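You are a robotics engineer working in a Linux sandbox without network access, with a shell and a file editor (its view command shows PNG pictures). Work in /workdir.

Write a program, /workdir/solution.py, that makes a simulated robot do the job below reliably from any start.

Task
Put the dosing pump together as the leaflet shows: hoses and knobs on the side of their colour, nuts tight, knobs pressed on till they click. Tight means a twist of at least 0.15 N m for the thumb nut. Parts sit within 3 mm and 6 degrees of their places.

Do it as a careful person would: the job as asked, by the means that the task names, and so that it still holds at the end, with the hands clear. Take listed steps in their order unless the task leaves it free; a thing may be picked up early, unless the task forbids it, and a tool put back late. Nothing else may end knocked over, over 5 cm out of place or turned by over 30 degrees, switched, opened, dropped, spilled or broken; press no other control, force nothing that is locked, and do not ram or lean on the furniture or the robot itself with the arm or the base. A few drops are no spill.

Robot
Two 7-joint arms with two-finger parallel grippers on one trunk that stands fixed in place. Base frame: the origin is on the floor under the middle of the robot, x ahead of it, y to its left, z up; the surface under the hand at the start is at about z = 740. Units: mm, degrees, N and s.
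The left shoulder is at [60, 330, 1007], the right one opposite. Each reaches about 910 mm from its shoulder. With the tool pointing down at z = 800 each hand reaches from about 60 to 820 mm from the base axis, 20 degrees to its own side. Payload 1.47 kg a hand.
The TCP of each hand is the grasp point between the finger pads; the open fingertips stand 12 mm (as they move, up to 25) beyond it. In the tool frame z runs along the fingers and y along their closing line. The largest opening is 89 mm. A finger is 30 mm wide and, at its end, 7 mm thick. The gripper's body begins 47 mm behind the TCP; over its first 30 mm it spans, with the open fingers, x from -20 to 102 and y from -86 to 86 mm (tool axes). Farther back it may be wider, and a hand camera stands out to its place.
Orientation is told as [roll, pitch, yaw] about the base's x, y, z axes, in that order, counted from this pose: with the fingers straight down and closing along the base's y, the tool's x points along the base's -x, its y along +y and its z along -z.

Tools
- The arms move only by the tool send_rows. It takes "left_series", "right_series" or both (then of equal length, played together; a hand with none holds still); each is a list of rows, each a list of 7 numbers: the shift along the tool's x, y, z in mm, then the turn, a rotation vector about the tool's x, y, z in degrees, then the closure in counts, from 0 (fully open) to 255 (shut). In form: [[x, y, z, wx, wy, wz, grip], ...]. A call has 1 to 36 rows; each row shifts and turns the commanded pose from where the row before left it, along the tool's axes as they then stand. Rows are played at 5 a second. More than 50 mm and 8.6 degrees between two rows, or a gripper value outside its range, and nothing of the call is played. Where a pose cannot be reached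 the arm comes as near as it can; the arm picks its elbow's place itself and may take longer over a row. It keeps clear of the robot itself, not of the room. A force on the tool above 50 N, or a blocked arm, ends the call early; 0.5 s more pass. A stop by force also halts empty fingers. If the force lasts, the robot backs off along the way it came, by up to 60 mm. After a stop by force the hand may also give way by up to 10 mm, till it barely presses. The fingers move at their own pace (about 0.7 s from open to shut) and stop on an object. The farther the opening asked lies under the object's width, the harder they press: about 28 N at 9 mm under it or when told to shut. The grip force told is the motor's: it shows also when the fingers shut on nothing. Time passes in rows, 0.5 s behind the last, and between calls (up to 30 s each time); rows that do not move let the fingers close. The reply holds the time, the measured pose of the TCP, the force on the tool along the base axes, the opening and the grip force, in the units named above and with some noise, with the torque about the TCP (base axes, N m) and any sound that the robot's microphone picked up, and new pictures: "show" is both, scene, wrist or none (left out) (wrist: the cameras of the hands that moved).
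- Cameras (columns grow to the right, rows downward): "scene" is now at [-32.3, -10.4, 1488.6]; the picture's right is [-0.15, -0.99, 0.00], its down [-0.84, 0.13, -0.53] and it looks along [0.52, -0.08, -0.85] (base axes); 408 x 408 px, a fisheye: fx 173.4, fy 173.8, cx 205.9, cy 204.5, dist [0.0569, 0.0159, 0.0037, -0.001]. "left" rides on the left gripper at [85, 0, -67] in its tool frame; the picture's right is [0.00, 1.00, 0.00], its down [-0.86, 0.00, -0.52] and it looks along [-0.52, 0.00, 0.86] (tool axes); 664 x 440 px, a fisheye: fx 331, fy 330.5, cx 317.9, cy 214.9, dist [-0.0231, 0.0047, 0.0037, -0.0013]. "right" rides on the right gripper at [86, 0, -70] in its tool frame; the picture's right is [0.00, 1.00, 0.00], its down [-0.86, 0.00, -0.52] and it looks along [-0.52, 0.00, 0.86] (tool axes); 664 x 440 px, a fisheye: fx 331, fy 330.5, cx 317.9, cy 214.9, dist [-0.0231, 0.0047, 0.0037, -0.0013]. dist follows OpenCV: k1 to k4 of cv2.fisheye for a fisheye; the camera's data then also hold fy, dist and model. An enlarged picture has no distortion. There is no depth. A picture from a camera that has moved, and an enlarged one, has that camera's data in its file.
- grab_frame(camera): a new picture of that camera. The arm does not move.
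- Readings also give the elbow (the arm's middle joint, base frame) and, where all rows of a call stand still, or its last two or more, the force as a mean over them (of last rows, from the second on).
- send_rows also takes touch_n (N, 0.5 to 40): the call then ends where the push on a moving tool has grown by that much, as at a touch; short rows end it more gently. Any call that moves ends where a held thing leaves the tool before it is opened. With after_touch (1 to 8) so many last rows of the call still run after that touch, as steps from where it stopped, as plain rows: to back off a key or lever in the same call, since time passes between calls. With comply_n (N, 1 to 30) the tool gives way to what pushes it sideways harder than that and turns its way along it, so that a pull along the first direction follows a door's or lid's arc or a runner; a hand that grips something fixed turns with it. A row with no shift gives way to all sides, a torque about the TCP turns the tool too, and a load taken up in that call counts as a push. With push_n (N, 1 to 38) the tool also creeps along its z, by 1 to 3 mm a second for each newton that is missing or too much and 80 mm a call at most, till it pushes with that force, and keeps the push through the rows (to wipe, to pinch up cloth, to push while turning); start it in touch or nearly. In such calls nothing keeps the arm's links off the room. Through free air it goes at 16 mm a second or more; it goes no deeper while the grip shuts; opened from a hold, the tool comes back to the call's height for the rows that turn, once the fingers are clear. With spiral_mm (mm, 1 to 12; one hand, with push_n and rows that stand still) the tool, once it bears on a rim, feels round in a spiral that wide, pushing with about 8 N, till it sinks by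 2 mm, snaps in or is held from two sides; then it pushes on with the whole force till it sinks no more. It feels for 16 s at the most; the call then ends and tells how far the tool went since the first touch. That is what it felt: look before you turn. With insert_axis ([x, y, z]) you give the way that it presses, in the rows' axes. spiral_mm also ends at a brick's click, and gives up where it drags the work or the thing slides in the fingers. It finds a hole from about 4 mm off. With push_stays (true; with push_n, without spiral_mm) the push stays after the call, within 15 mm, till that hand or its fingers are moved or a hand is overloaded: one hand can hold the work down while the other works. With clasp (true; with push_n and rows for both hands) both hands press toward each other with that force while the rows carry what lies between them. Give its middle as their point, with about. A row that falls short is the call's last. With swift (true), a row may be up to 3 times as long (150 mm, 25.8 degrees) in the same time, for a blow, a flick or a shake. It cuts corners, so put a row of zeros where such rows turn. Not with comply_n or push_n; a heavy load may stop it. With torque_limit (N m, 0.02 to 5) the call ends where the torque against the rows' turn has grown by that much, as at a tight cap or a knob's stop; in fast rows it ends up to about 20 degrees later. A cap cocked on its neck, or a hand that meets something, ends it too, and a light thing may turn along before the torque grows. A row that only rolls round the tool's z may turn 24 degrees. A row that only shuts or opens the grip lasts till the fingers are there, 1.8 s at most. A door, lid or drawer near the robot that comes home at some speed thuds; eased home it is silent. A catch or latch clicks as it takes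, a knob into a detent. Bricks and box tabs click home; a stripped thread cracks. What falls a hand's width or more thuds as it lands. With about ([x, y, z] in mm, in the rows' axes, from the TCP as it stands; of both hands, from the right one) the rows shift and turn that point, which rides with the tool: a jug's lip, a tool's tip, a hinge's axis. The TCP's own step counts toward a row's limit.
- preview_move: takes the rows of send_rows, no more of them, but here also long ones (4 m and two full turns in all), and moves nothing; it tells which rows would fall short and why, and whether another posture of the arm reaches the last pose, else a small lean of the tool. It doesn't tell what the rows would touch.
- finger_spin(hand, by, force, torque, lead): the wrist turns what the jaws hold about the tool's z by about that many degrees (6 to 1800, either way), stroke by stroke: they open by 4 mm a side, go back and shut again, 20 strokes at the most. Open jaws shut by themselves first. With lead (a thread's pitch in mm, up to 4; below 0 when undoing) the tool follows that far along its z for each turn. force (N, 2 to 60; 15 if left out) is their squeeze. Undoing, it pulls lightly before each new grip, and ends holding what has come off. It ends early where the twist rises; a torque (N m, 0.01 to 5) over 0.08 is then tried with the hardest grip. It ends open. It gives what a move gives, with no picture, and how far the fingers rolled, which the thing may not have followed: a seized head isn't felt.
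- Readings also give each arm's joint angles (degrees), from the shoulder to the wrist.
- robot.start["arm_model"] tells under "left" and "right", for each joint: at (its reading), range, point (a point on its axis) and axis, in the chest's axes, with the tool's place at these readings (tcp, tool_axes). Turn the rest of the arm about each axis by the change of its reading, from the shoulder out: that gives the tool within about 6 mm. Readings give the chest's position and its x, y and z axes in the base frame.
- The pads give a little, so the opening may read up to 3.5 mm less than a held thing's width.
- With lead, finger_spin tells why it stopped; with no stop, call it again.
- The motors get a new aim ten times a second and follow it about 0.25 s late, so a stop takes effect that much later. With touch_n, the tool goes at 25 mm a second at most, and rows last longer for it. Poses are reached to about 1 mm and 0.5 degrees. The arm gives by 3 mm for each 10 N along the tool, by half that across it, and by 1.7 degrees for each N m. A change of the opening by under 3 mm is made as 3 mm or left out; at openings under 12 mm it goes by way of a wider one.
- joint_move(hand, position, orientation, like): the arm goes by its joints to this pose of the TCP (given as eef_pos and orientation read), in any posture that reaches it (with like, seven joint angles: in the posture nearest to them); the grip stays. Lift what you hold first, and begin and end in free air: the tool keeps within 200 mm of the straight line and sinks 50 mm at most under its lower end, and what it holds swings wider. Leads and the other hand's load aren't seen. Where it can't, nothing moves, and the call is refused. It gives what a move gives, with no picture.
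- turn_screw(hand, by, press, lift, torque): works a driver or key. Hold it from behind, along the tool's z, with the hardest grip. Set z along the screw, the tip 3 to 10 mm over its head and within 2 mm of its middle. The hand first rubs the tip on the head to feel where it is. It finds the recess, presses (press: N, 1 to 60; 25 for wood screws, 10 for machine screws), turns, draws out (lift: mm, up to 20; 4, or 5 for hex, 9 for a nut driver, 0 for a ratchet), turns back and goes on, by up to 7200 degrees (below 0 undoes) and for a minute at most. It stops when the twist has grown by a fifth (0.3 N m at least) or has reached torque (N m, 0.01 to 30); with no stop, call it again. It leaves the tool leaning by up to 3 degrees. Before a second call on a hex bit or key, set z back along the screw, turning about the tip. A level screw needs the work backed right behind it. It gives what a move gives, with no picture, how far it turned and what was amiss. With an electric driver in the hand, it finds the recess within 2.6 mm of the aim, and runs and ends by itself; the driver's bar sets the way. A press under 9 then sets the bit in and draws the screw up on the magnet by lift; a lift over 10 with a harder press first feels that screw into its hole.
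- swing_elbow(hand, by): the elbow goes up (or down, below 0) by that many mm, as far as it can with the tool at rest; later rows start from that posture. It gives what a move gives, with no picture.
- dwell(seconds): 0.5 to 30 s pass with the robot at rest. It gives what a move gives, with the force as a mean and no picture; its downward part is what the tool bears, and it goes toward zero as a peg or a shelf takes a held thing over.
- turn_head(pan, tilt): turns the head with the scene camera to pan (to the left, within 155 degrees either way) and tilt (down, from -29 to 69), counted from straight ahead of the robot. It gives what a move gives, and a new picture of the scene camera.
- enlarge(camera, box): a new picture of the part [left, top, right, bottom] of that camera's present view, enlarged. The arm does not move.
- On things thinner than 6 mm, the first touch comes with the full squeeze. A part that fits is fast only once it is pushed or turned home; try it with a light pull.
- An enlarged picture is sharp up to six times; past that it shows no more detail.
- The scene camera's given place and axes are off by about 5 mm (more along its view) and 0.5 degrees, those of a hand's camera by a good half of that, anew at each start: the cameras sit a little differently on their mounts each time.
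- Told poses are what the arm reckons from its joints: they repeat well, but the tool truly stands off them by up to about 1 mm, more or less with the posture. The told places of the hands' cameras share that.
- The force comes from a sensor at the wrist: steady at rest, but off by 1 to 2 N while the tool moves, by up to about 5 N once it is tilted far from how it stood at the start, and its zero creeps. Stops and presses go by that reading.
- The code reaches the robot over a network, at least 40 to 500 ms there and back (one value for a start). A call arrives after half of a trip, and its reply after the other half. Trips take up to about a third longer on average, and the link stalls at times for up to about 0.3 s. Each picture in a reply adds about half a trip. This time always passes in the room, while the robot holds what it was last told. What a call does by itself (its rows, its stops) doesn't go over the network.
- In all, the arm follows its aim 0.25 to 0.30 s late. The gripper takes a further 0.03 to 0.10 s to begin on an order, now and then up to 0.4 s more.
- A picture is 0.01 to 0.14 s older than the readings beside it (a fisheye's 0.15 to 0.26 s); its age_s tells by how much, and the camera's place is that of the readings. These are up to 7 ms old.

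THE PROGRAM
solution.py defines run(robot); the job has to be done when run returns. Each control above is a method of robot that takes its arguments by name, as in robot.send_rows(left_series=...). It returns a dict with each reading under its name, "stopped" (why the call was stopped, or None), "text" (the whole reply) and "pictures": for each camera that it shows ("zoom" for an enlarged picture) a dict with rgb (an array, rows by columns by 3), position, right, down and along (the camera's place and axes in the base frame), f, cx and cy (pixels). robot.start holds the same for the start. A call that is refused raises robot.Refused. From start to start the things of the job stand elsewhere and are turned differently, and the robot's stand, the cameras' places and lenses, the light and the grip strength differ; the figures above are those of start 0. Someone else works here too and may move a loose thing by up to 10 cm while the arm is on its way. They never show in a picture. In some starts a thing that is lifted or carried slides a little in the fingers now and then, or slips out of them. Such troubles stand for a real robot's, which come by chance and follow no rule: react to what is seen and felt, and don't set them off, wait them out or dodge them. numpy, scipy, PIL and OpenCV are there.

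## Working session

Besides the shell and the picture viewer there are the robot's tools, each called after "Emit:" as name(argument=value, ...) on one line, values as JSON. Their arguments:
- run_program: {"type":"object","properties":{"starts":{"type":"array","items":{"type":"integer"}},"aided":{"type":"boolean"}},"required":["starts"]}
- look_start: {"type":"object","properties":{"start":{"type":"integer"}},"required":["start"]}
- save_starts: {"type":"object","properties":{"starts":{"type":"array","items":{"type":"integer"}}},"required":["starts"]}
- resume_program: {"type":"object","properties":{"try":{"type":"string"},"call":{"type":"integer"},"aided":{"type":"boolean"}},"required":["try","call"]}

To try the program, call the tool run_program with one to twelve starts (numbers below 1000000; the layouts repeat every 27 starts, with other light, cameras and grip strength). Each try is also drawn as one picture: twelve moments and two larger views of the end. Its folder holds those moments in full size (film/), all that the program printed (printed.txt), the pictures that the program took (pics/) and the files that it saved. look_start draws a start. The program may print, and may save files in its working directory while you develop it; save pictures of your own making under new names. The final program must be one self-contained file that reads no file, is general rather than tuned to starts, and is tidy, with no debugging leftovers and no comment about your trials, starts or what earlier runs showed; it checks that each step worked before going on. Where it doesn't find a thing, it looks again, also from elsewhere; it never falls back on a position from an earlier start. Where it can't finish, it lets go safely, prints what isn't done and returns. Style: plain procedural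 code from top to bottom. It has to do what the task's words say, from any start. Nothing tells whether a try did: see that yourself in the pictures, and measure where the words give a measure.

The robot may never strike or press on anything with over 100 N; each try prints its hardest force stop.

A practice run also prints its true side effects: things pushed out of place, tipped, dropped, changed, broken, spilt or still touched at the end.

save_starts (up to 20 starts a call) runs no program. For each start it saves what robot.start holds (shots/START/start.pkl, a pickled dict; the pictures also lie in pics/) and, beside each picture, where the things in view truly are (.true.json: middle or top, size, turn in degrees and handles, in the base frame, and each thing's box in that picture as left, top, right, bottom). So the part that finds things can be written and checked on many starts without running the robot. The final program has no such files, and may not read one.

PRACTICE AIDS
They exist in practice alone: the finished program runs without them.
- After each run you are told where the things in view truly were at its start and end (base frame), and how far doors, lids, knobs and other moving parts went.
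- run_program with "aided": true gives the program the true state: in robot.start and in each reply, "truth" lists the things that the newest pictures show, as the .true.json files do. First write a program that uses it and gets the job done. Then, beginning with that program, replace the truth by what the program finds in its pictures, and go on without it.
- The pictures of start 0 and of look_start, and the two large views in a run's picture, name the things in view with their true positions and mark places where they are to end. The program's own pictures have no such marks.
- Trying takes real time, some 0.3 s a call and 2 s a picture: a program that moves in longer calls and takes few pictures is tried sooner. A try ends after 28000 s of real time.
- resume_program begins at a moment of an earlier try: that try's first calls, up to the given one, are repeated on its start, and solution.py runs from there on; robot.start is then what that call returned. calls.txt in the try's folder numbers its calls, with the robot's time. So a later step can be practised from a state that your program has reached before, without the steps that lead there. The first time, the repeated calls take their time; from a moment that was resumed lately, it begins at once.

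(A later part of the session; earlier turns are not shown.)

Emit:
run_program(starts=[55,56,57,61,62,66,69,79], aided=true)

```text
start 55: the program ran to its end; ended at 1397 s after 638 calls; force stops 0; side effects: none; picture: runs/015_start55/film.png
truly, at the start (base frame, mm): dosing pump middle [578.0, -50.0, 792.0], turned -14.0 degrees; pump rotor middle [565.0, 170.0, 756.0], turned -90.0 degrees; pump roller middle [545.0, 235.0, 753.0], turned -90.0 degrees; pump roller middle [595.0, 235.0, 753.0], turned -90.0 degrees; yellow pump hose middle [682.0, 185.0, 755.0], turned -90.0 degrees; pump cover middle [685.0, 300.0, 765.0], turned -90.0 degrees; pump rotor middle [571.0, -265.0, 756.0], turned -88.0 degrees; pump roller middle [553.0, -331.0, 753.0], turned -88.0 degrees; pump roller middle [603.0, -329.0, 753.0], turned -88.0 degrees; blue pump hose middle [689.0, -277.0, 755.0], turned -88.0 degrees; pump cover middle [695.0, -391.0, 765.0], turned -88.0 degrees; thumb nut middle [550.0, 285.0, 750.0], turned -90.0 degrees; yellow speed knob middle [585.0, 335.0, 753.0], turned -90.0 degrees; thumb nut middle [560.0, -381.0, 750.0], turned -88.0 degrees; blue speed knob middle [596.0, -430.0, 753.0], turned -88.0 degrees; brown detergent tray middle [630.0, 245.0, 746.0], turned -90.0 degrees
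truly, at the end (base frame, mm): dosing pump middle [547.0, -44.0, 792.0], turned -14.0 degrees; pump rotor middle [495.0, 0.0, 804.0], turned -14.0 degrees; pump roller middle [508.0, -4.0, 804.0], turned -79.0 degrees; pump roller middle [599.0, -26.0, 804.0], turned -85.0 degrees; yellow pump hose middle [493.0, -13.0, 803.0], turned -14.0 degrees; pump cover middle [685.0, 300.0, 765.0], turned -90.0 degrees; pump rotor middle [612.0, -29.0, 804.0], turned 166.0 degrees; pump roller middle [626.0, -33.0, 804.0], turned -97.0 degrees; pump roller middle [481.0, 3.0, 804.0], turned 88.0 degrees; blue pump hose middle [610.0, -41.0, 803.0], turned -14.0 degrees; pump cover middle [695.0, -391.0, 765.0], turned -88.0 degrees; thumb nut middle [550.0, 285.0, 750.0], turned -90.0 degrees; yellow speed knob middle [585.0, 335.0, 753.0], turned -90.0 degrees; thumb nut middle [560.0, -381.0, 750.0], turned -88.0 degrees; blue speed knob middle [596.0, -430.0, 753.0], turned -88.0 degrees; spray rose middle [590.0, -655.0, 754.0], turned -90.0 degrees
Stopped: a hose would not go to its seat. Not fitted: hose, cover, cover, nut, nut, knob, knob

start 56: the program ran to its end; ended at 948 s after 430 calls; force stops 0; side effects: none; picture: runs/015_start56/film.png
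truly, at the start (base frame, mm): dosing pump middle [596.0, -93.0, 792.0], turned -10.0 degrees; pump rotor middle [578.0, 116.0, 756.0], turned -85.0 degrees; pump roller middle [553.0, 179.0, 753.0], turned -85.0 degrees; pump roller middle [603.0, 183.0, 753.0], turned -85.0 degrees; yellow pump hose middle [694.0, 141.0, 755.0], turned -85.0 degrees; pump cover middle [687.0, 255.0, 765.0], turned -85.0 degrees; pump rotor middle [565.0, -300.0, 756.0], turned -90.0 degrees; pump roller middle [545.0, -365.0, 753.0], turned -90.0 degrees; pump roller middle [595.0, -365.0, 753.0], turned -90.0 degrees; blue pump hose middle [682.0, -315.0, 755.0], turned -90.0 degrees; pump cover middle [685.0, -430.0, 765.0], turned -90.0 degrees; thumb nut middle [554.0, 229.0, 750.0], turned -85.0 degrees; yellow speed knob middle [584.0, 282.0, 753.0], turned -85.0 degrees; thumb nut middle [550.0, -415.0, 750.0], turned -90.0 degrees; blue speed knob middle [585.0, -465.0, 753.0], turned -90.0 degrees; brown detergent tray middle [637.0, 196.0, 746.0], turned -85.0 degrees
truly, at the end (base frame, mm): dosing pump middle [596.0, -92.0, 792.0], turned -10.0 degrees; pump rotor middle [543.0, -52.0, 804.0], turned -8.0 degrees; pump roller middle [556.0, -55.0, 804.0], turned -71.0 degrees; pump roller middle [529.0, -51.0, 804.0], turned -77.0 degrees; yellow pump hose middle [541.0, -64.0, 803.0], turned -10.0 degrees; pump cover middle [543.0, -47.0, 813.0], turned -10.0 degrees; pump rotor middle [661.0, -72.0, 804.0], turned -10.0 degrees; pump roller middle [674.0, -74.0, 804.0], turned -99.0 degrees; pump roller middle [647.0, -70.0, 804.0], turned -99.0 degrees; blue pump hose middle [659.0, -85.0, 803.0], turned -10.0 degrees; pump cover middle [662.0, -67.0, 813.0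], turned -11.0 degrees; thumb nut middle [543.0, -52.0, 840.0], turned -113.0 degrees; yellow speed knob middle [559.0, -148.0, 801.0], turned -114.0 degrees; thumb nut middle [661.0, -73.0, 840.0], turned -93.0 degrees; blue speed knob middle [612.0, -158.0, 801.0], turned -80.0 degrees; spray rose middle [590.0, -705.0, 754.0], turned -90.0 degrees
The pump is put together.

start 57: the program ran to its end; ended at 965 s after 422 calls; force stops 0; side effects: none; picture: runs/015_start57/film.png
truly, at the start (base frame, mm): dosing pump middle [596.0, -46.0, 792.0], turned 78.0 degrees; pump rotor middle [518.0, 173.0, 756.0], turned -88.0 degrees; pump roller middle [495.0, 237.0, 753.0], turned -88.0 degrees; pump roller middle [545.0, 239.0, 753.0], turned -88.0 degrees; yellow pump hose middle [635.0, 193.0, 755.0], turned -88.0 degrees; pump cover middle [633.0, 308.0, 765.0], turned -88.0 degrees; pump rotor middle [515.0, -250.0, 756.0], turned -90.0 degrees; pump roller middle [495.0, -315.0, 753.0], turned -90.0 degrees; pump roller middle [545.0, -315.0, 753.0], turned -90.0 degrees; blue pump hose middle [632.0, -265.0, 755.0], turned -90.0 degrees; pump cover middle [635.0, -380.0, 765.0], turned -90.0 degrees; thumb nut middle [498.0, 287.0, 750.0], turned -88.0 degrees; yellow speed knob middle [531.0, 339.0, 753.0], turned -88.0 degrees; thumb nut middle [500.0, -365.0, 750.0], turned -90.0 degrees; blue speed knob middle [535.0, -415.0, 753.0], turned -90.0 degrees; brown rinse aid tray middle [580.0, -325.0, 746.0], turned -90.0 degrees
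truly, at the end (base frame, mm): dosing pump middle [592.0, -46.0, 792.0], turned 76.0 degrees; pump rotor middle [549.0, -97.0, 804.0], turned -103.0 degrees; pump roller middle [574.0, 5.0, 804.0], turned -171.0 degrees; pump roller middle [546.0, -110.0, 804.0], turned -168.0 degrees; yellow pump hose middle [560.0, -100.0, 803.0], turned 77.0 degrees; pump cover middle [544.0, -96.0, 813.0], turned 76.0 degrees; pump rotor middle [577.0, 19.0, 804.0], turned -103.0 degrees; pump roller middle [580.0, 32.0, 804.0], turned -14.0 degrees; pump roller middle [552.0, -83.0, 804.0], turned -14.0 degrees; blue pump hose middle [589.0, 16.0, 803.0], turned 76.0 degrees; pump cover middle [572.0, 20.0, 813.0], turned 77.0 degrees; thumb nut middle [576.0, 19.0, 840.0], turned -128.0 degrees; yellow speed knob middle [645.0, -87.0, 801.0], turned -111.0 degrees; thumb nut middle [548.0, -97.0, 840.0], turned -85.0 degrees; blue speed knob middle [658.0, -34.0, 801.0], turned -73.0 degrees; spray rose middle [540.0, -655.0, 754.0], turned -90.0 degrees
The pump is put together.

start 61: the program ran to its end; ended at 1171 s after 477 calls; force stops 0; side effects: none; picture: runs/015_start61/film.png
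truly, at the start (base frame, mm): dosing pump middle [664.0, -85.0, 792.0], turned 102.0 degrees; pump rotor middle [615.0, 120.0, 756.0], turned -90.0 degrees; pump roller middle [595.0, 185.0, 753.0], turned -90.0 degrees; pump roller middle [645.0, 185.0, 753.0], turned -90.0 degrees; yellow pump hose middle [732.0, 135.0, 755.0], turned -90.0 degrees; pump cover middle [735.0, 250.0, 765.0], turned -90.0 degrees; pump rotor middle [615.0, -315.0, 756.0], turned -85.0 degrees; pump roller middle [601.0, -382.0, 753.0], turned -85.0 degrees; pump roller middle [651.0, -377.0, 753.0], turned -85.0 degrees; blue pump hose middle [733.0, -320.0, 755.0], turned -85.0 degrees; pump cover middle [746.0, -434.0, 765.0], turned -85.0 degrees; thumb nut middle [600.0, 235.0, 750.0], turned -90.0 degrees; yellow speed knob middle [635.0, 285.0, 753.0], turned -90.0 degrees; thumb nut middle [610.0, -431.0, 750.0], turned -85.0 degrees; blue speed knob middle [649.0, -478.0, 753.0], turned -85.0 degrees
truly, at the end (base frame, mm): dosing pump middle [630.0, -85.0, 792.0], turned 104.0 degrees; pump rotor middle [585.0, -34.0, 804.0], turned 105.0 degrees; pump roller middle [589.0, -47.0, 804.0], turned -137.0 degrees; pump roller middle [581.0, -20.0, 804.0], turned 35.0 degrees; yellow pump hose middle [628.0, -147.0, 803.0], turned 104.0 degrees; pump cover middle [581.0, -35.0, 813.0], turned 102.0 degrees; pump rotor middle [616.0, -150.0, 804.0], turned -77.0 degrees; pump roller middle [619.0, -164.0, 804.0], turned -160.0 degrees; pump roller middle [613.0, -137.0, 804.0], turned 20.0 degrees; blue pump hose middle [598.0, -31.0, 803.0], turned 104.0 degrees; pump cover middle [611.0, -152.0, 813.0], turned 107.0 degrees; thumb nut middle [586.0, -34.0, 840.0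], turned -172.0 degrees; yellow speed knob middle [696.0, -96.0, 801.0], turned -127.0 degrees; thumb nut middle [615.0, -150.0, 840.0], turned -84.0 degrees; blue speed knob middle [683.0, -43.0, 801.0], turned -23.0 degrees; spray rose middle [640.0, -705.0, 754.0], turned -90.0 degrees
The pump is put together.

start 62: the program ran to its end; ended at 1034 s after 433 calls; force stops 0; side effects: none; picture: runs/015_start62/film.png
truly, at the start (base frame, mm): dosing pump middle [686.0, -146.0, 792.0], turned -88.0 degrees; pump rotor middle [617.0, 80.0, 756.0], turned -91.0 degrees; pump roller middle [598.0, 145.0, 753.0], turned -91.0 degrees; pump roller middle [648.0, 144.0, 753.0], turned -91.0 degrees; yellow pump hose middle [735.0, 93.0, 755.0], turned -91.0 degrees; pump cover middle [739.0, 208.0, 765.0], turned -91.0 degrees; pump rotor middle [615.0, -350.0, 756.0], turned -90.0 degrees; pump roller middle [595.0, -415.0, 753.0], turned -90.0 degrees; pump roller middle [645.0, -415.0, 753.0], turned -90.0 degrees; blue pump hose middle [732.0, -365.0, 755.0], turned -90.0 degrees; pump cover middle [735.0, -480.0, 765.0], turned -90.0 degrees; thumb nut middle [604.0, 195.0, 750.0], turned -91.0 degrees; yellow speed knob middle [640.0, 244.0, 753.0], turned -91.0 degrees; thumb nut middle [600.0, -465.0, 750.0], turned -90.0 degrees; blue speed knob middle [635.0, -515.0, 753.0], turned -90.0 degrees; brown rinse aid tray middle [680.0, -425.0, 746.0], turned -90.0 degrees
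truly, at the end (base frame, mm): dosing pump middle [612.0, -126.0, 792.0], turned -88.0 degrees; pump rotor middle [645.0, -184.0, 804.0], turned -88.0 degrees; pump roller middle [640.0, -78.0, 804.0], turned -80.0 degrees; pump roller middle [640.0, -51.0, 804.0], turned 21.0 degrees; yellow pump hose middle [627.0, -65.0, 803.0], turned -88.0 degrees; pump cover middle [644.0, -64.0, 813.0], turned -88.0 degrees; pump rotor middle [640.0, -64.0, 804.0], turned 92.0 degrees; pump roller middle [646.0, -198.0, 804.0], turned -178.0 degrees; pump roller middle [645.0, -170.0, 804.0], turned 3.0 degrees; blue pump hose middle [632.0, -185.0, 803.0], turned -88.0 degrees; pump cover middle [650.0, -184.0, 813.0], turned -87.0 degrees; thumb nut middle [639.0, -65.0, 840.0], turned -117.0 degrees; yellow speed knob middle [549.0, -101.0, 801.0], turned -119.0 degrees; thumb nut middle [644.0, -184.0, 840.0], turned -77.0 degrees; blue speed knob middle [551.0, -155.0, 801.0], turned -78.0 degrees; brown rinse aid tray middle [680.0, -425.0, 746.0], turned -90.0 degrees
The pump is put together.

start 66: the program ran to its end; ended at 1030 s after 460 calls; force stops 0; side effects: none; picture: runs/015_start66/film.png
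truly, at the start (base frame, mm): dosing pump middle [733.0, -89.0, 792.0], turned -92.0 degrees; pump rotor middle [665.0, 120.0, 756.0], turned -90.0 degrees; pump roller middle [645.0, 185.0, 753.0], turned -90.0 degrees; pump roller middle [695.0, 185.0, 753.0], turned -90.0 degrees; yellow pump hose middle [782.0, 135.0, 755.0], turned -90.0 degrees; pump cover middle [785.0, 250.0, 765.0], turned -90.0 degrees; pump rotor middle [667.0, -309.0, 756.0], turned -86.0 degrees; pump roller middle [652.0, -376.0, 753.0], turned -86.0 degrees; pump roller middle [702.0, -372.0, 753.0], turned -86.0 degrees; blue pump hose middle [785.0, -315.0, 755.0], turned -86.0 degrees; pump cover middle [797.0, -430.0, 765.0], turned -86.0 degrees; thumb nut middle [650.0, 235.0, 750.0], turned -90.0 degrees; yellow speed knob middle [685.0, 285.0, 753.0], turned -90.0 degrees; thumb nut middle [661.0, -425.0, 750.0], turned -86.0 degrees; blue speed knob middle [700.0, -472.0, 753.0], turned -86.0 degrees; brown rinse aid tray middle [738.0, -379.0, 746.0], turned -86.0 degrees
truly, at the end (base frame, mm): dosing pump middle [610.0, -94.0, 792.0], turned -93.0 degrees; pump rotor middle [643.0, -36.0, 804.0], turned -93.0 degrees; pump roller middle [642.0, -51.0, 804.0], turned -162.0 degrees; pump roller middle [643.0, -23.0, 804.0], turned 18.0 degrees; yellow pump hose middle [630.0, -36.0, 803.0], turned -93.0 degrees; pump cover middle [647.0, -37.0, 813.0], turned -93.0 degrees; pump rotor middle [637.0, -156.0, 804.0], turned -93.0 degrees; pump roller middle [638.0, -141.0, 804.0], turned 3.0 degrees; pump roller middle [637.0, -169.0, 804.0], turned -178.0 degrees; blue pump hose middle [624.0, -155.0, 803.0], turned -93.0 degrees; pump cover middle [642.0, -156.0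, 813.0], turned -92.0 degrees; thumb nut middle [643.0, -36.0, 840.0], turned -169.0 degrees; yellow speed knob middle [549.0, -64.0, 801.0], turned -123.0 degrees; thumb nut middle [637.0, -156.0, 840.0], turned -78.0 degrees; blue speed knob middle [546.0, -118.0, 801.0], turned -74.0 degrees
The pump is put together.

start 69: the program ran to its end; ended at 1054 s after 458 calls; force stops 0; side effects: none; picture: runs/015_start69/film.png
truly, at the start (base frame, mm): dosing pump middle [652.0, 12.0, 792.0], turned 29.0 degrees; pump rotor middle [565.0, 220.0, 756.0], turned -90.0 degrees; pump roller middle [545.0, 285.0, 753.0], turned -90.0 degrees; pump roller middle [595.0, 285.0, 753.0], turned -90.0 degrees; yellow pump hose middle [682.0, 235.0, 755.0], turned -90.0 degrees; pump cover middle [685.0, 350.0, 765.0], turned -90.0 degrees; pump rotor middle [562.0, -216.0, 756.0], turned -87.0 degrees; pump roller middle [545.0, -282.0, 753.0], turned -87.0 degrees; pump roller middle [595.0, -280.0, 753.0], turned -87.0 degrees; blue pump hose middle [680.0, -226.0, 755.0], turned -87.0 degrees; pump cover middle [687.0, -341.0, 765.0], turned -87.0 degrees; thumb nut middle [550.0, 335.0, 750.0], turned -90.0 degrees; yellow speed knob middle [585.0, 385.0, 753.0], turned -90.0 degrees; thumb nut middle [552.0, -332.0, 750.0], turned -87.0 degrees; blue speed knob middle [589.0, -380.0, 753.0], turned -87.0 degrees; brown rinse aid tray middle [630.0, -288.0, 746.0], turned -87.0 degrees
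truly, at the end (base frame, mm): dosing pump middle [650.0, 10.0, 792.0], turned 29.0 degrees; pump rotor middle [688.0, 66.0, 804.0], turned 29.0 degrees; pump roller middle [700.0, 72.0, 804.0], turned -61.0 degrees; pump roller middle [676.0, 59.0, 804.0], turned 117.0 degrees; yellow pump hose middle [589.0, -4.0, 803.0], turned 29.0 degrees; pump cover middle [685.0, 70.0, 813.0], turned 29.0 degrees; pump rotor middle [583.0, 8.0, 804.0], turned -151.0 degrees; pump roller middle [595.0, 14.0, 804.0], turned -56.0 degrees; pump roller middle [571.0, 1.0, 804.0], turned -46.0 degrees; blue pump hose middle [694.0, 55.0, 803.0], turned 29.0 degrees; pump cover middle [581.0, 12.0, 813.0], turned 29.0 degrees; thumb nut middle [688.0, 66.0, 840.0], turned -140.0 degrees; yellow speed knob middle [657.0, -57.0, 801.0], turned -121.0 degrees; thumb nut middle [583.0, 7.0, 840.0], turned -54.0 degrees; blue speed knob middle [704.0, -31.0, 801.0], turned -76.0 degrees; spray rose middle [590.0, -605.0, 754.0], turned -90.0 degrees
The pump is put together.

start 79: the program ran to its end; ended at 945 s after 438 calls; force stops 0; side effects: none; picture: runs/015_start79/film.png
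truly, at the start (base frame, mm): dosing pump middle [669.0, 69.0, 792.0], turned 31.0 degrees; pump rotor middle [665.0, 270.0, 756.0], turned -90.0 degrees; pump roller middle [645.0, 335.0, 753.0], turned -90.0 degrees; pump roller middle [695.0, 335.0, 753.0], turned -90.0 degrees; yellow pump hose middle [782.0, 285.0, 755.0], turned -90.0 degrees; pump cover middle [785.0, 400.0, 765.0], turned -90.0 degrees; pump rotor middle [670.0, -155.0, 756.0], turned -93.0 degrees; pump roller middle [646.0, -219.0, 753.0], turned -93.0 degrees; pump roller middle [696.0, -222.0, 753.0], turned -93.0 degrees; blue pump hose middle [786.0, -177.0, 755.0], turned -93.0 degrees; pump cover middle [782.0, -292.0, 765.0], turned -93.0 degrees; thumb nut middle [650.0, 385.0, 750.0], turned -90.0 degrees; yellow speed knob middle [685.0, 435.0, 753.0], turned -90.0 degrees; thumb nut middle [648.0, -269.0, 750.0], turned -93.0 degrees; blue speed knob middle [680.0, -321.0, 753.0], turned -93.0 degrees
truly, at the end (base frame, mm): dosing pump middle [581.0, 35.0, 792.0], turned 30.0 degrees; pump rotor middle [619.0, 90.0, 804.0], turned 29.0 degrees; pump roller middle [631.0, 97.0, 804.0], turned -61.0 degrees; pump roller middle [606.0, 83.0, 804.0], turned 120.0 degrees; yellow pump hose middle [521.0, 20.0, 803.0], turned 30.0 degrees; pump cover middle [616.0, 94.0, 813.0], turned 30.0 degrees; pump rotor middle [515.0, 31.0, 804.0], turned -150.0 degrees; pump roller middle [527.0, 38.0, 804.0], turned -84.0 degrees; pump roller middle [503.0, 24.0, 804.0], turned -64.0 degrees; blue pump hose middle [625.0, 79.0, 803.0], turned 30.0 degrees; pump cover middle [512.0, 35.0, 813.0], turned 30.0 degrees; yellow speed knob middle [588.0, -33.0, 801.0], turned -119.0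 degrees; thumb nut middle [514.0, 31.0, 840.0], turned -65.0 degrees; blue speed knob middle [635.0, -6.0, 801.0], turned -84.0 degrees; spray rose middle [690.0, -555.0, 754.0], turned -90.0 degrees
The pump is put together.
```

```bash
cd /workdir; grep -v found runs/015_start55/log.txt | grep -v "changed by as much" | awk '/install hose/{f=1} f' | cut -c1-250 | head -70
```

```text
[437|230] == install hose blue right [ 663. -275.  744.] 0 [  0.   0. 180.] 26 1.03
[445|234] loose hose 5 [ 1.75 -1.23  0.  ] 1.9 0.87
[449|237] loose hose 1.5 [-1.1  0.4  0. ] -0.1 0.86
[453|239] grip 12.0 26.5 [0.4 0.  0.7] [-0.2  0.1  0.5]
[459|244] held hose ([-0.5, -0.0, 0.7], [2.6, 0.0], 1.0) ([-0.6, -0.0, 0.9], [2.4, 0.0], 1.0) ([0.6, -0.4, 7.8], [0.7, 0.0], 0.34) ([0.2, -0.0, -0.9], [-0.2, 0.0], 0.64)
[459|245] pump [0.07 0.3  0.88] [0.06 0.1  0.03] 0.9
[461|246] lined [ 0.16 -0.18 23.83]
[464|247] down [0.24 0.07 6.73] [0.  0.1 0.7]
[467|248]    > send_rows ['the right tool went since the first touch: [-0.6, -0.3, -6.0]', 'stopped in row 5 (right hand): it sank and bears again, or is held from two sides; the commanded pose is now the measured one']
[467|248] spiral [-0.6   0.05 -0.47] [0.  0.3 2. ]
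[473|254] pump [-0.06 -0.07 -0.33] [ 0.08  0.12 -0.01] 0.93
[473|255] seated hose 0 ([-0.4, 0.3, -2.8], [0.0, -0.0, -0.7], 0.52) ([0.1, 0.5, -1.1], [-0.1, 0.0, -0.6], 0.29) ([-0.5, 0.2, 5.7], [0.0, -0.0, -0.6], 0.41)
[473|255] == install hose yellow left [655. 185. 744.] 0 [  0.   0. 180.] 26 0.66
[481|260] loose hose 5 [-0.36 -0.06  0.  ] -0.0 0.87
[485|263] loose hose 1.5 [ 0.12 -0.4   0.  ] -0.0 0.86
[489|265] grip 12.0 26.0 [-0.2  0.   0.3] [-0.2  0.5  0.3]
[497|270] held hose ([0.2, -0.0, 2.2], [1.7, 0.0], 0.87) ([0.1, -0.0, 2.5], [1.3, 0.0], 0.87) ([-0.1, 0.0, 2.8], [0.9, 0.0], 0.87) ([0.3, 0.0, -3.1], [0.4, 0.0], 0.21)
[497|271] pump [-0.54 -2.02 -0.22] [-0.13  0.    0.06] 0.89
[498|272] lined [ 0.06 -0.3  23.87]
[502|273] down [ 0.06 -0.3  -0.13] [-0.3  0.1  0.6]
[508|279] pump [ 0.02 -0.17  0.08] [-0.11 -0.04 -0.01] 0.91
[508|280] seated hose 0 ([0.2, 0.5, -1.9], [-0.2, -0.0, 1.5], 0.42) ([-0.4, -0.5, -2.7], [0.2, -0.1, -0.6], 0.53) ([0.1, 1.1, 8.2], [-0.2, 0.0, 0.3], 0.7)
[508|280] == install hose yellow left [513. -52. 800.] 0 [  0.   0. 180.] 26 0.17
[512|284] loose hose 5 [4.09 0.36 0.  ] 0.4 0.65
[514|287] loose hose 1.5 [ 0.9 -0.2  0. ] -0.5 0.71
[518|289] grip 12.0 25.6 [-1.  -2.4  0. ] [0.  0.5 0.3]
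[524|294] held hose ([0.1, 0.0, 0.8], [0.1, 0.0], 0.61) ([-0.2, -0.0, 1.3], [0.2, 0.0], 0.55) ([0.5, -0.2, 7.6], [-1.4, 0.0], 0.42) ([0.0, -0.2, -3.2], [0.3, 0.0], 0.4)
[524|295] pump [0.16 0.09 0.27] [-0.13 -0.01 -0.05] 0.86
[526|296] lined [ 1.23 -0.93 26.42]
[528|297] down [ 1.58  1.25 14.31] [1.8 0.  0.7]
[532|298]    > send_rows ['the left tool went since the first touch: [1.7, -1.7, -7.0]', 'stopped in row 5 (left hand): it sank and bears again, or is held from two sides; the commanded pose is now the measured one']
[532|298] spiral [ 3.94 -0.93  7.22] [-0.1  1.   0.7]
[540|299]    > send_rows ['the left tool went since the first touch: [-1.5, 0.8, 0.6]', 'stopped in row 5 (left hand): it sank and bears again, or is held from two sides; the commanded pose is now the measured one']
[540|299] spiral [ 3.84 -0.48  7.63] [0.6 0.2 0.7]
[541|301] held hose ([-0.1, -0.2, 0.6], [-0.0, 0.0], 0.59) ([-0.3, -0.2, 1.1], [0.1, 0.0], 0.59) ([-0.2, -0.1, 6.6], [0.5, 0.0], 0.53) ([0.2, -0.2, 0.1], [-0.1, 0.0], 0.59)
[541|302] pump [-0.07  0.16 -0.37] [-0.14 -0.   -0.  ] 0.86
[543|303] lined [ 0.3   0.33 25.78]
[545|304] down [ 1.07 -0.3  20.98] [-0.2  0.  -0.3]
[550|305]    > send_rows ['the left tool went since the first touch: [2.0, -1.3, -7.2]', 'stopped in row 5 (left hand): it sank and bears again, or is held from two sides; the commanded pose is now the measured one']
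[550|305] spiral [ 3.74 -0.98  7.48] [0.1 0.2 1.6]
[567|306]    > send_rows ['the left tool went since the first touch: [-2.3, 2.2, -0.3]']
[567|306] spiral [1.75 0.04 6.99] [-8.3 -2.8  9.7]
[569|308] held hose ([0.0, 0.0, 0.7], [0.0, -0.0], 0.59) ([-0.4, 0.1, 1.4], [-0.2, 0.0], 0.58) ([0.3, -0.0, 6.9], [0.1, -0.0], 0.57) ([-0.3, -0.1, -3.8], [-0.1, 0.0], 0.3)
[569|309] pump [-3.2   1.2   0.26] [-0.17  0.01 -0.76] 0.87
[571|310] lined [ 2.25  7.63 18.03]
[572|311] down [ 2.9   6.54 16.93] [-0.2  0.1  0.3]
[581|312]    > send_rows ['the left tool went since the first touch: [0.7, 0.6, -3.6]', 'stopped in row 5 (left hand): it sank and bears again, or is held from two sides; the commanded pose is now the measured one']
[581|312] spiral [ 4.25  7.73 13.15] [ 0.3 -0.4  1.1]
[598|313]    > send_rows ['the left tool went since the first touch: [-1.6, -3.3, -0.5]']
[598|313] spiral [ 3.31  4.24 12.65] [ 3.6 -3.6  7.3]
[606|318] put down [ 0.4  0.  16.9]
[609|320] == install hose yellow left [518. -53. 800.] 0 [  0.   0. 180.] 26 0.16
[612|324] loose hose 5 [-1.8   1.68  0.  ] -0.6 0.76
[614|327] loose hose 1.5 [-1.61 -0.05  0.  ] -0.2 0.71
[619|329] grip 12.0 26.3 [ 0.3 -2.1  0.1] [-1.1 -0.4 -0.1]
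[624|334] held hose ([0.1, 0.0, 0.1], [0.3, 0.0], 0.55) ([-0.1, 0.1, 0.6], [0.3, 0.0], 0.54) ([0.0, -0.0, 7.8], [-1.1, 0.0], 0.47) ([0.3, 0.0, -0.2], [0.1, 0.0], 0.55)
[624|335] pump [-0.54 -0.13 -0.13] [-0.12 -0.02 -0.04] 0.87
[626|336] lined [ 1.22 -0.74 27.35]
[628|337] down [ 2.26  0.88 15.85] [ 2.9 -0.2 -0.6]
[633|338]    > send_rows ['the left tool went since the first touch: [2.2, -2.3, -6.7]', 'stopped in row 5 (left hand): it sank and bears again, or is held from two sides; the commanded pose is now the measured one']
[633|338] spiral [ 5.04 -0.31  7.99] [0.  0.3 1. ]
[642|339]    > send_rows ['the left tool went since the first touch: [-2.2, 0.4, -0.3]', 'stopped in row 5 (left hand): it sank and bears again, or is held from two sides; the commanded pose is now the measured one']
[642|339] spiral [ 3.96 -0.61  7.27] [-0.4  0.3  1.5]
[644|341] held hose ([0.2, 0.1, -0.6], [0.5, 0.0], 0.48) ([-0.2, 0.1, -0.0], [0.4, 0.0], 0.53) ([0.3, 0.4, 6.6], [-0.5, 0.0], 0.3) ([0.3, 0.1, -0.9], [0.2, 0.0], 0.55)
[644|342] pump [-0.81  0.05 -0.43] [ 0.04 -0.02  0.07] 0.85
[646|343] lined [ 1.72  0.49 25.38]
[648|344] down [ 2.32  0.89 15.98] [ 2.9 -0.8 -0.3]
[659|345]    > send_rows ['the left tool went since the first touch: [2.6, -2.9, -5.7]', 'stopped in row 5 (left hand): it sank and bears again, or is held from two sides; the commanded pose is now the measured one']
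[659|345] spiral [ 3.75 -0.53 10.11] [ 0.9 -0.3  1.2]
[676|346]    > send_rows ['the left tool went since the first touch: [-0.1, 0.6, -1.6]']
```

```bash
cd /workdir; for s in 56 57 61 62 66 69 79; do echo "## $s"; grep -E "LOST|spiral|blocked|put down|aside|REFUSED|spot pump|calib|spun|pressed|finger_spin|heard|drawn|reach" runs/015_start$s/log.txt | grep -v "held from two" | cut -c1-170; done | head -230
```

```text
## 56
[15|7] spot pump 0.79 0.8 [596.2 -89.8 786.5]
[34|19] calib left [ 5.02  2.16 -3.67 -0.16 -0.18 -0.31  0.86 -3.66 -0.04 -0.14 -0.02  0.26] 25.81
[46|27] spot pump 0.81 0.87 [595.6 -93.  798.3]
[65|39] calib right [-0.8  -0.12  6.72  0.02 -0.02 -0.18  0.97  1.06  0.07 -0.03 -0.02  0.14] 8.12
[84|49] LOST rotor [ 566. -299.  744.]
[272|168] spiral [-1.04 -0.35 -0.23] [-0.3 -0.1  0.6]
[346|217] spiral [-1.26 -0.78  0.03] [-0.2  1.3  0.7]
[561|325]    > finger_spin ['fingers rolled: 1060.0', 'strokes: 7']
[561|325] spun [ 0.6 -0.3 -2.4] [0.  0.2 0.1]
[621|326]    > finger_spin ['fingers rolled: 900.0', 'strokes: 6']
[621|326] spun [ 0.4 -0.3 -5.3] [0.2 0.3 0. ]
[654|327]    > finger_spin ['fingers rolled: 207.0', 'strokes: 4', 'stopped: the twist at the wrist rose to the torque asked for']
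[654|327] spun [ 0.2 -0.1 -5.7] [ 0.3  0.3 -0.1]
[762|361]    > finger_spin ['fingers rolled: 1080.0', 'strokes: 7']
[762|361] spun [ 0.2  0.5 -1.5] [0.4 1.  0.6]
[822|362]    > finger_spin ['fingers rolled: 910.0', 'strokes: 6']
[822|362] spun [ 0.2  1.1 -4.6] [0.7 1.  0.4]
[846|363]    > finger_spin ['fingers rolled: 133.0', 'strokes: 3', 'stopped: the twist at the wrist rose to the torque asked for']
[846|363] spun [-0.1  1.2 -5.4] [0.5 0.9 0.5]
[883|387] spiral [-0.32  0.35  1.51] [0.2 0.8 2.4]
[897|397]    > send_rows ['heard: snap', "stopped in row 16 (left hand): the force on the tool changed by as much as was asked; the commanded pose now lies on the row's l
[897|397] pressed [ 0.7 -0.4  0.2] [0.4 1.1 1.3]
[930|417] spiral [-0.34 -0.29  1.34] [ 0.7  0.4 -0.2]
[944|427]    > send_rows ['heard: snap', "stopped in row 15 (right hand): the force on the tool changed by as much as was asked; the commanded pose now lies on the row's 
[944|427] pressed [ 0.3 -0.5  0. ] [0.4 0.8 0.7]
## 57
[15|7] spot pump 0.84 0.91 [598.6 -45.2 793.8]
[34|19] calib left [-1.04  0.83  1.81  0.01 -0.08 -0.02 -0.11  1.44  0.02 -0.16 -0.02  0.  ] 10.5
[46|27] spot pump 0.78 0.91 [597.  -49.6 793.4]
[65|39] calib right [ 0.11 -2.34  2.1   0.31  0.06 -0.1   2.97  1.89  0.02 -0.12  0.    0.16] 20.78
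[214|133] spiral [-1.68  3.12 14.94] [0.4 0.  1.9]
[232|134] spiral [-2.41  1.75 -0.29] [-2.9  0.7  8.9]
[304|184] spiral [ 1.31  0.05 -0.14] [ 0.1  0.  -0.1]
[393|234] spiral [-0.86  4.1   0.16] [-0.3 -4.2  4.5]
[432|259] spiral [-2.36  0.38  0.2 ] [-0.4  0.1  0.2]
[571|318]    > finger_spin ['fingers rolled: 1080.0', 'strokes: 7']
[571|318] spun [-0.5 -0.7 -1.5] [ 0.2  0.4 -0.3]
[631|319]    > finger_spin ['fingers rolled: 880.0', 'strokes: 6']
[631|319] spun [-0.6  0.2 -2.6] [-0.1  0.2 -0.5]
[674|320]    > finger_spin ['fingers rolled: 206.0', 'strokes: 5', 'stopped: the twist at the wrist rose to the torque asked for']
[674|320] spun [-1.   0.2 -3.1] [ 0.1  0.  -0.4]
[777|354]    > finger_spin ['fingers rolled: 1090.0', 'strokes: 7']
[777|354] spun [-0.8 -0.2 -3.8] [-0.1 -0.1 -0.1]
[838|355]    > finger_spin ['fingers rolled: 900.0', 'strokes: 6']
[838|355] spun [-0.5 -0.5 -6.7] [ 0.   0.2 -0.2]
[871|356]    > finger_spin ['fingers rolled: 183.0', 'strokes: 4', 'stopped: the twist at the wrist rose to the torque asked for']
[871|356] spun [-0.7  0.  -8.1] [-0.2  0.  -0.3]
[902|380] spiral [-0.47 -0.23  1.58] [-0.2 -0.4  1. ]
[917|390]    > send_rows ['heard: snap', "stopped in row 17 (left hand): the force on the tool changed by as much as was asked; the commanded pose now lies on the row's l
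[917|390] pressed [ 1.  -1.4  1.5] [-1.1  1.   2.2]
[959|419]    > send_rows ['heard: snap', "stopped in row 16 (right hand): the force on the tool changed by as much as was asked; the commanded pose now lies on the row's 
[959|419] pressed [-0.   0.2 -0.4] [ 0.2 -0.1 -0.1]
## 61
[15|7] spot pump 0.68 0.89 [666.  -85.3 792.7]
[37|19] calib left [-0.34  0.76  0.52  0.14 -0.34  0.13  1.09  1.4   0.   -0.14  0.02 -0.13] 10.18
[50|27] spot pump 0.72 0.94 [664.  -87.1 791.3]
[72|39] calib right [ 1.2  -1.8   0.23  0.07 -0.04  0.16  1.9   0.02  0.   -0.04  0.01 -0.19] 13.69
[110|59] spot pump 0.76 0.93 [633.1 -85.8 791.5]
[110|59] drawn [-30.   0.   0.] [633. -86. 792.] 103
[190|101] spiral [-1.38  0.8   0.23] [-0.7 -0.1  1.1]
[233|126] spiral [-2.65  0.35 -0.12] [-0.4  0.5  0.5]
[279|151] spiral [-1.32  0.14  4.78] [ 0.2 -0.8  0.6]
[297|152] spiral [-1.59 -2.42  4.61] [2.2 1.3 7.8]
[313|158] spiral [-5.26 -4.96 17.5 ] [ 0.3 -0.4  2.1]
[320|159] spiral [ -4.6  -11.69  10.08] [ 0.  -0.4  0.6]
[338|165] spiral [-1.82  0.16  6.46] [ 0.1 -0.8  1.9]
[356|166] spiral [-2.72 -1.63  4.42] [-1.9  0.   8.9]
[372|171] put down [0.9 0.1 1.2]
[412|191] spiral [ 0.71 -1.85  0.16] [ 1.  -1.9  0.2]
[614|314] spiral [ 1.6   1.73 -2.65] [-0.1 -0.6  1. ]
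[765|373]    > finger_spin ['fingers rolled: 1070.0', 'strokes: 7']
[765|373] spun [ 0.2 -0.2 -2.4] [-0.2 -0.1  0.1]
[825|374]    > finger_spin ['fingers rolled: 900.0', 'strokes: 6']
[825|374] spun [ 1.  -0.5 -4. ] [ 0.4  0.2 -0.1]
[857|375]    > finger_spin ['fingers rolled: 183.0', 'strokes: 4', 'stopped: the twist at the wrist rose to the torque asked for']
[857|375] spun [-0.  -0.6 -4.2] [0.  0.4 0.1]
[965|409]    > finger_spin ['fingers rolled: 1070.0', 'strokes: 7']
[965|409] spun [-0.5 -1.4 -0.3] [-0.1 -0.4  0.4]
[1024|410]    > finger_spin ['fingers rolled: 900.0', 'strokes: 6']
[1024|410] spun [-1.  -0.8 -1.7] [-0.1 -0.7  0.1]
[1058|411]    > finger_spin ['fingers rolled: 233.0', 'strokes: 4', 'stopped: the twist at the wrist rose to the torque asked for']
[1058|411] spun [-1.3 -0.5 -2.2] [-0.2 -0.6  0. ]
[1099|435] spiral [-1.34 -0.03  0.44] [ 0.  -1.5  1.2]
[1115|445]    > send_rows ['heard: snap', "stopped in row 18 (left hand): the force on the tool changed by as much as was asked; the commanded pose now lies on the row's 
[1115|445] pressed [ 0.6 -0.1  1.6] [-1.5 -0.2  3.6]
[1164|474]    > send_rows ['heard: snap', "stopped in row 17 (right hand): the force on the tool changed by as much as was asked; the commanded pose now lies on the row's
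[1164|474] pressed [-0.3  0.2 -0.1] [-1.1 -1.   2.9]
## 62
[16|7] spot pump 0.74 0.96 [ 685.7 -143.8  789.4]
[37|19] calib left [ 1.51 -0.29 -2.91 -0.24 -0.26  0.14  0.46 -0.57 -0.03 -0.07  0.03 -0.2 ] 4.79
[50|27] spot pump 0.63 0.95 [ 686.8 -147.5  791.4]
[71|39] calib right [-0.46 -0.87 -0.7  -0.03  0.03  0.28 -0.29 -0.96 -0.01 -0.13  0.03 -0.28] 7.41
[114|59] spot pump 0.64 0.95 [ 615.3 -125.8  792.1]
[114|59] drawn [-70.  26.   0.] [ 615. -126.  792.] -87
[400|221] spiral [-1.35 -1.41  0.07] [ 1.7 -2.5  5.2]
[458|247] spiral [ 1.4  -3.34 -1.28] [-5.3 -3.9 10.1]
[639|330]    > finger_spin ['fingers rolled: 1070.0', 'strokes: 7']
[639|330] spun [ 0.  -0.8 -1.5] [ 0.6 -0.9 -0.6]
[699|331]    > finger_spin ['fingers rolled: 900.0', 'strokes: 6']
[699|331] spun [ 0.5 -0.3 -1.8] [ 0.3 -0.6 -0.3]
[732|332]    > finger_spin ['fingers rolled: 183.0', 'strokes: 4', 'stopped: the twist at the wrist rose to the torque asked for']
[732|332] spun [ 0.3 -0.4 -2.8] [ 0.6 -0.4 -0.4]
[842|366]    > finger_spin ['fingers rolled: 1080.0', 'strokes: 7']
[842|366] spun [-0.1  0.3 -1.1] [ 0.1 -1.   0. ]
[902|367]    > finger_spin ['fingers rolled: 900.0', 'strokes: 6']
[902|367] spun [-0.2  0.1 -2.8] [ 0.2 -0.5  0. ]
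[935|368]    > finger_spin ['fingers rolled: 183.0', 'strokes: 4', 'stopped: the twist at the wrist rose to the torque asked for']
[935|368] spun [-0.2  0.3 -3.7] [ 0.4 -0.4 -0.2]
[983|401]    > send_rows ['heard: snap', "stopped in row 14 (right hand): the force on the tool changed by as much as was asked; the commanded pose now lies on the row's 
[983|401] pressed [ 0.4  0.1 -0.8] [-0.7 -0.8  2.2]
[1028|430]    > send_rows ['heard: snap', "stopped in row 16 (left hand): the force on the tool changed by as much as was asked; the commanded pose now lies on the row's 
[1028|430] pressed [-0.3 -0.7 -0.9] [ 0.3 -0.2  0.2]
## 66
[16|7] spot pump 0.82 0.95 [731.5 -90.7 794.8]
[36|19] calib left [-1.94 -0.77  2.69  0.25  0.19  0.01 -1.29  0.47  0.03  0.04 -0.07  0.04] 8.88
[47|27] spot pump 0.74 0.93 [733.7 -90.9 792.1]
[67|39] calib right [ 1.1  -0.8   0.71  0.24 -0.03  0.08 -2.05 -0.17  0.01 -0.03 -0.01 -0.  ] 13.81
[107|59] spot pump 0.7 0.94 [642.1 -90.9 792. ]
[107|59] drawn [-120.    0.    0.] [642. -91. 792.] -93
[131|75] spot pump 0.67 0.93 [611.9 -92.3 791.8]
[131|75] drawn [-30.   0.   0.] [612. -92. 792.] -92
[141|81] LOST rotor [ 668. -309.  744.]
[350|200] spiral [ 1.28 -2.41 -0.66] [-0.5 -1.7  0. ]
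[637|356]    > finger_spin ['fingers rolled: 1070.0', 'strokes: 7']
[637|356] spun [-0.7 -0.1 -3.6] [-0.4 -0.3 -0.2]
[696|357]    > finger_spin ['fingers rolled: 900.0', 'strokes: 6']
[696|357] spun [-0.6  0.  -6.7] [-0.5 -0.3  0.1]
[728|358]    > finger_spin ['fingers rolled: 183.0', 'strokes: 4', 'stopped: the twist at the wrist rose to the torque asked for']
[728|358] spun [-0.7 -0.2 -7.7] [-0.3 -0.7  0.1]
[835|392]    > finger_spin ['fingers rolled: 1070.0', 'strokes: 7']
[835|392] spun [-0.1  0.3 -0.1] [ 0.1  0.4 -0.2]
[895|393]    > finger_spin ['fingers rolled: 900.0', 'strokes: 6']
[895|393] spun [ 0.5  0.4 -1.1] [ 0.2  0.5 -0.1]
[929|394]    > finger_spin ['fingers rolled: 232.0', 'strokes: 4', 'stopped: the twist at the wrist rose to the torque asked for']
[929|394] spun [ 0.1  0.8 -1.3] [ 0.3  0.5 -0.3]
[964|418] spiral [-0.54 -0.38  1.03] [0.1 0.9 1.2]
[979|428]    > send_rows ['heard: snap', "stopped in row 16 (left hand): the force on the tool changed by as much as was asked; the commanded pose now lies on the row's l
[979|428] pressed [ 0.7 -0.3 -0.5] [-0.2  1.3  1.4]
[1025|457]    > send_rows ['heard: snap', "stopped in row 15 (right hand): the force on the tool changed by as much as was asked; the commanded pose now lies on the row's
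[1025|457] pressed [ 0.1 -0.1 -0.3] [-1.4 -0.8  1.6]
## 69
[14|7] spot pump 0.8 0.78 [652.4  11.4 789.3]
[34|19] calib left [-0.93  0.75 -2.51  0.   -0.    0.16 -1.6   0.83 -0.02 -0.07  0.1  -0.23] 11.42
[46|27] spot pump 0.82 0.89 [649.6  11.2 789. ]
[67|39] calib right [ 3.9   0.25 -2.03 -0.09 -0.1   0.11  1.98 -0.54 -0.02 -0.04  0.09 -0.14] 13.6
[234|133] spiral [-3.6  -3.31 14.3 ] [-0.2 -0.1  1.8]
[241|134] spiral [-2.13  1.4  -0.68] [ 0.3 -0.1  0. ]
[289|160] spiral [ 0.75  0.86 -0.49] [-0.4  0.1  0.6]
[369|209] spiral [-0.5   0.27  0.1 ] [-1.2 -0.4  2.4]
[417|235] spiral [-2.33  2.65  0.12] [ 0.4 -1.5  1. ]
[636|343]    > finger_spin ['fingers rolled: 1060.0', 'strokes: 7']
[636|343] spun [ 0.6  0.3 -2.1] [ 0.2 -0.1  0.1]
[695|344]    > finger_spin ['fingers rolled: 900.0', 'strokes: 6']
[695|344] spun [ 1.6  0.5 -4.7] [ 0.1 -0.3  0.6]
[729|345]    > finger_spin ['fingers rolled: 207.0', 'strokes: 4', 'stopped: the twist at the wrist rose to the torque asked for']
[729|345] spun [ 1.2  0.8 -5.2] [ 0.1 -0.1  0.5]
[746|359] LOST nut [ 552. -332.  744.]
[850|389]    > finger_spin ['fingers rolled: 1090.0', 'strokes: 7']
[850|389] spun [-0.6 -0.1 -2.7] [ 0.3 -0.4  0.9]
[909|390]    > finger_spin ['fingers rolled: 900.0', 'strokes: 6']
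[909|390] spun [-0.5  0.1 -4.8] [ 0.1 -0.1  0.6]
[942|391]    > finger_spin ['fingers rolled: 190.0', 'strokes: 4', 'stopped: the twist at the wrist rose to the torque asked for']
[942|391] spun [-0.6 -0.  -5.2] [-0.1 -0.3  1. ]
[982|415] spiral [-1.12 -0.78  1.28] [-1.6 -2.1  2.1]
[997|425]    > send_rows ['heard: snap', "stopped in row 17 (right hand): the force on the tool changed by as much as was asked; the commanded pose now lies on the row's 
[997|425] pressed [0.4 0.3 0.4] [-1.  -1.1  3.6]
[1033|445] spiral [0.11 0.3  1.09] [-0.6  0.2  0.8]
[1048|455]    > send_rows ['heard: snap', "stopped in row 17 (left hand): the force on the tool changed by as much as was asked; the commanded pose now lies on the row's 
[1048|455] pressed [ 0.1 -0.1  0.6] [-0.3  0.1  0.1]
## 79
[14|7] spot pump 0.75 0.79 [669.3  63.2 793.2]
[32|19] calib left [-1.79 -4.04  0.96  0.02 -0.2  -0.03  2.28  5.11  0.01 -0.14 -0.02  0.06] 35.2
[42|27] spot pump 0.77 0.84 [665.2  69.  791.7]
[60|39] calib right [ 3.34  2.47  1.67  0.24  0.12  0.03  3.81 -1.62  0.02 -0.04 -0.05  0.07] 25.92
[96|59] spot pump 0.77 0.88 [587.1  36.9 791.8]
[96|59] drawn [-85. -31.   0.] [587.  37. 792.] 30
[130|76] spiral [-1.37 -0.8  -0.65] [-0.9 -0.6  0.4]
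[215|126] spiral [-0.61 -1.53 -0.94] [-5.1 -3.8  9.7]
[252|151] spiral [ 2.8   1.39 -0.36] [-0.5  0.3  2. ]
[406|250] spiral [-1.26  1.75  0.76] [ 2.5 -3.1 -1. ]
[572|333]    > finger_spin ['fingers rolled: 1100.0', 'strokes: 7']
[572|333] spun [-0.8  0.2 -3.3] [-0.1  0.6  0.8]
[631|334]    > finger_spin ['fingers rolled: 900.0', 'strokes: 6']
[631|334] spun [-1.  -0.7 -6. ] [-0.1  0.6  0.2]
[655|335]    > finger_spin ['fingers rolled: 128.0', 'strokes: 3', 'stopped: the twist at the wrist rose to the torque asked for']
[655|335] spun [-1.  -0.8 -6.1] [0.1 0.7 0.6]
[754|369]    > finger_spin ['fingers rolled: 1070.0', 'strokes: 7']
[754|369] spun [ 0.5  1.  -2.7] [ 0.4 -0.6  0.2]
[812|370]    > finger_spin ['fingers rolled: 900.0', 'strokes: 6']
[812|370] spun [ 1.4  0.7 -4.4] [ 0.4 -0.6  0.2]
[846|371]    > finger_spin ['fingers rolled: 207.0', 'strokes: 4', 'stopped: the twist at the wrist rose to the torque asked for']
[846|371] spun [ 1.1  1.2 -4.6] [ 0.4 -0.7  0.1]
[881|395] spiral [-0.47  0.46  1.27] [ 0.5 -0.9  0.9]
[894|405]    > send_rows ['heard: snap', "stopped in row 16 (left hand): the force on the tool changed by as much as was asked; the commanded pose now lies on the row's l
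[894|405] pressed [ 0.2 -0.4 -0. ] [ 0.2 -0.4  1.4]
[926|425] spiral [-0.85 -0.3   1.91] [-1.3 -0.5  1.7]
[939|435]    > send_rows ['heard: snap', "stopped in row 16 (right hand): the force on the tool changed by as much as was asked; the commanded pose now lies on the row's 
[939|435] pressed [-0.   0.3  0. ] [-1.2 -0.1  1.6]
```

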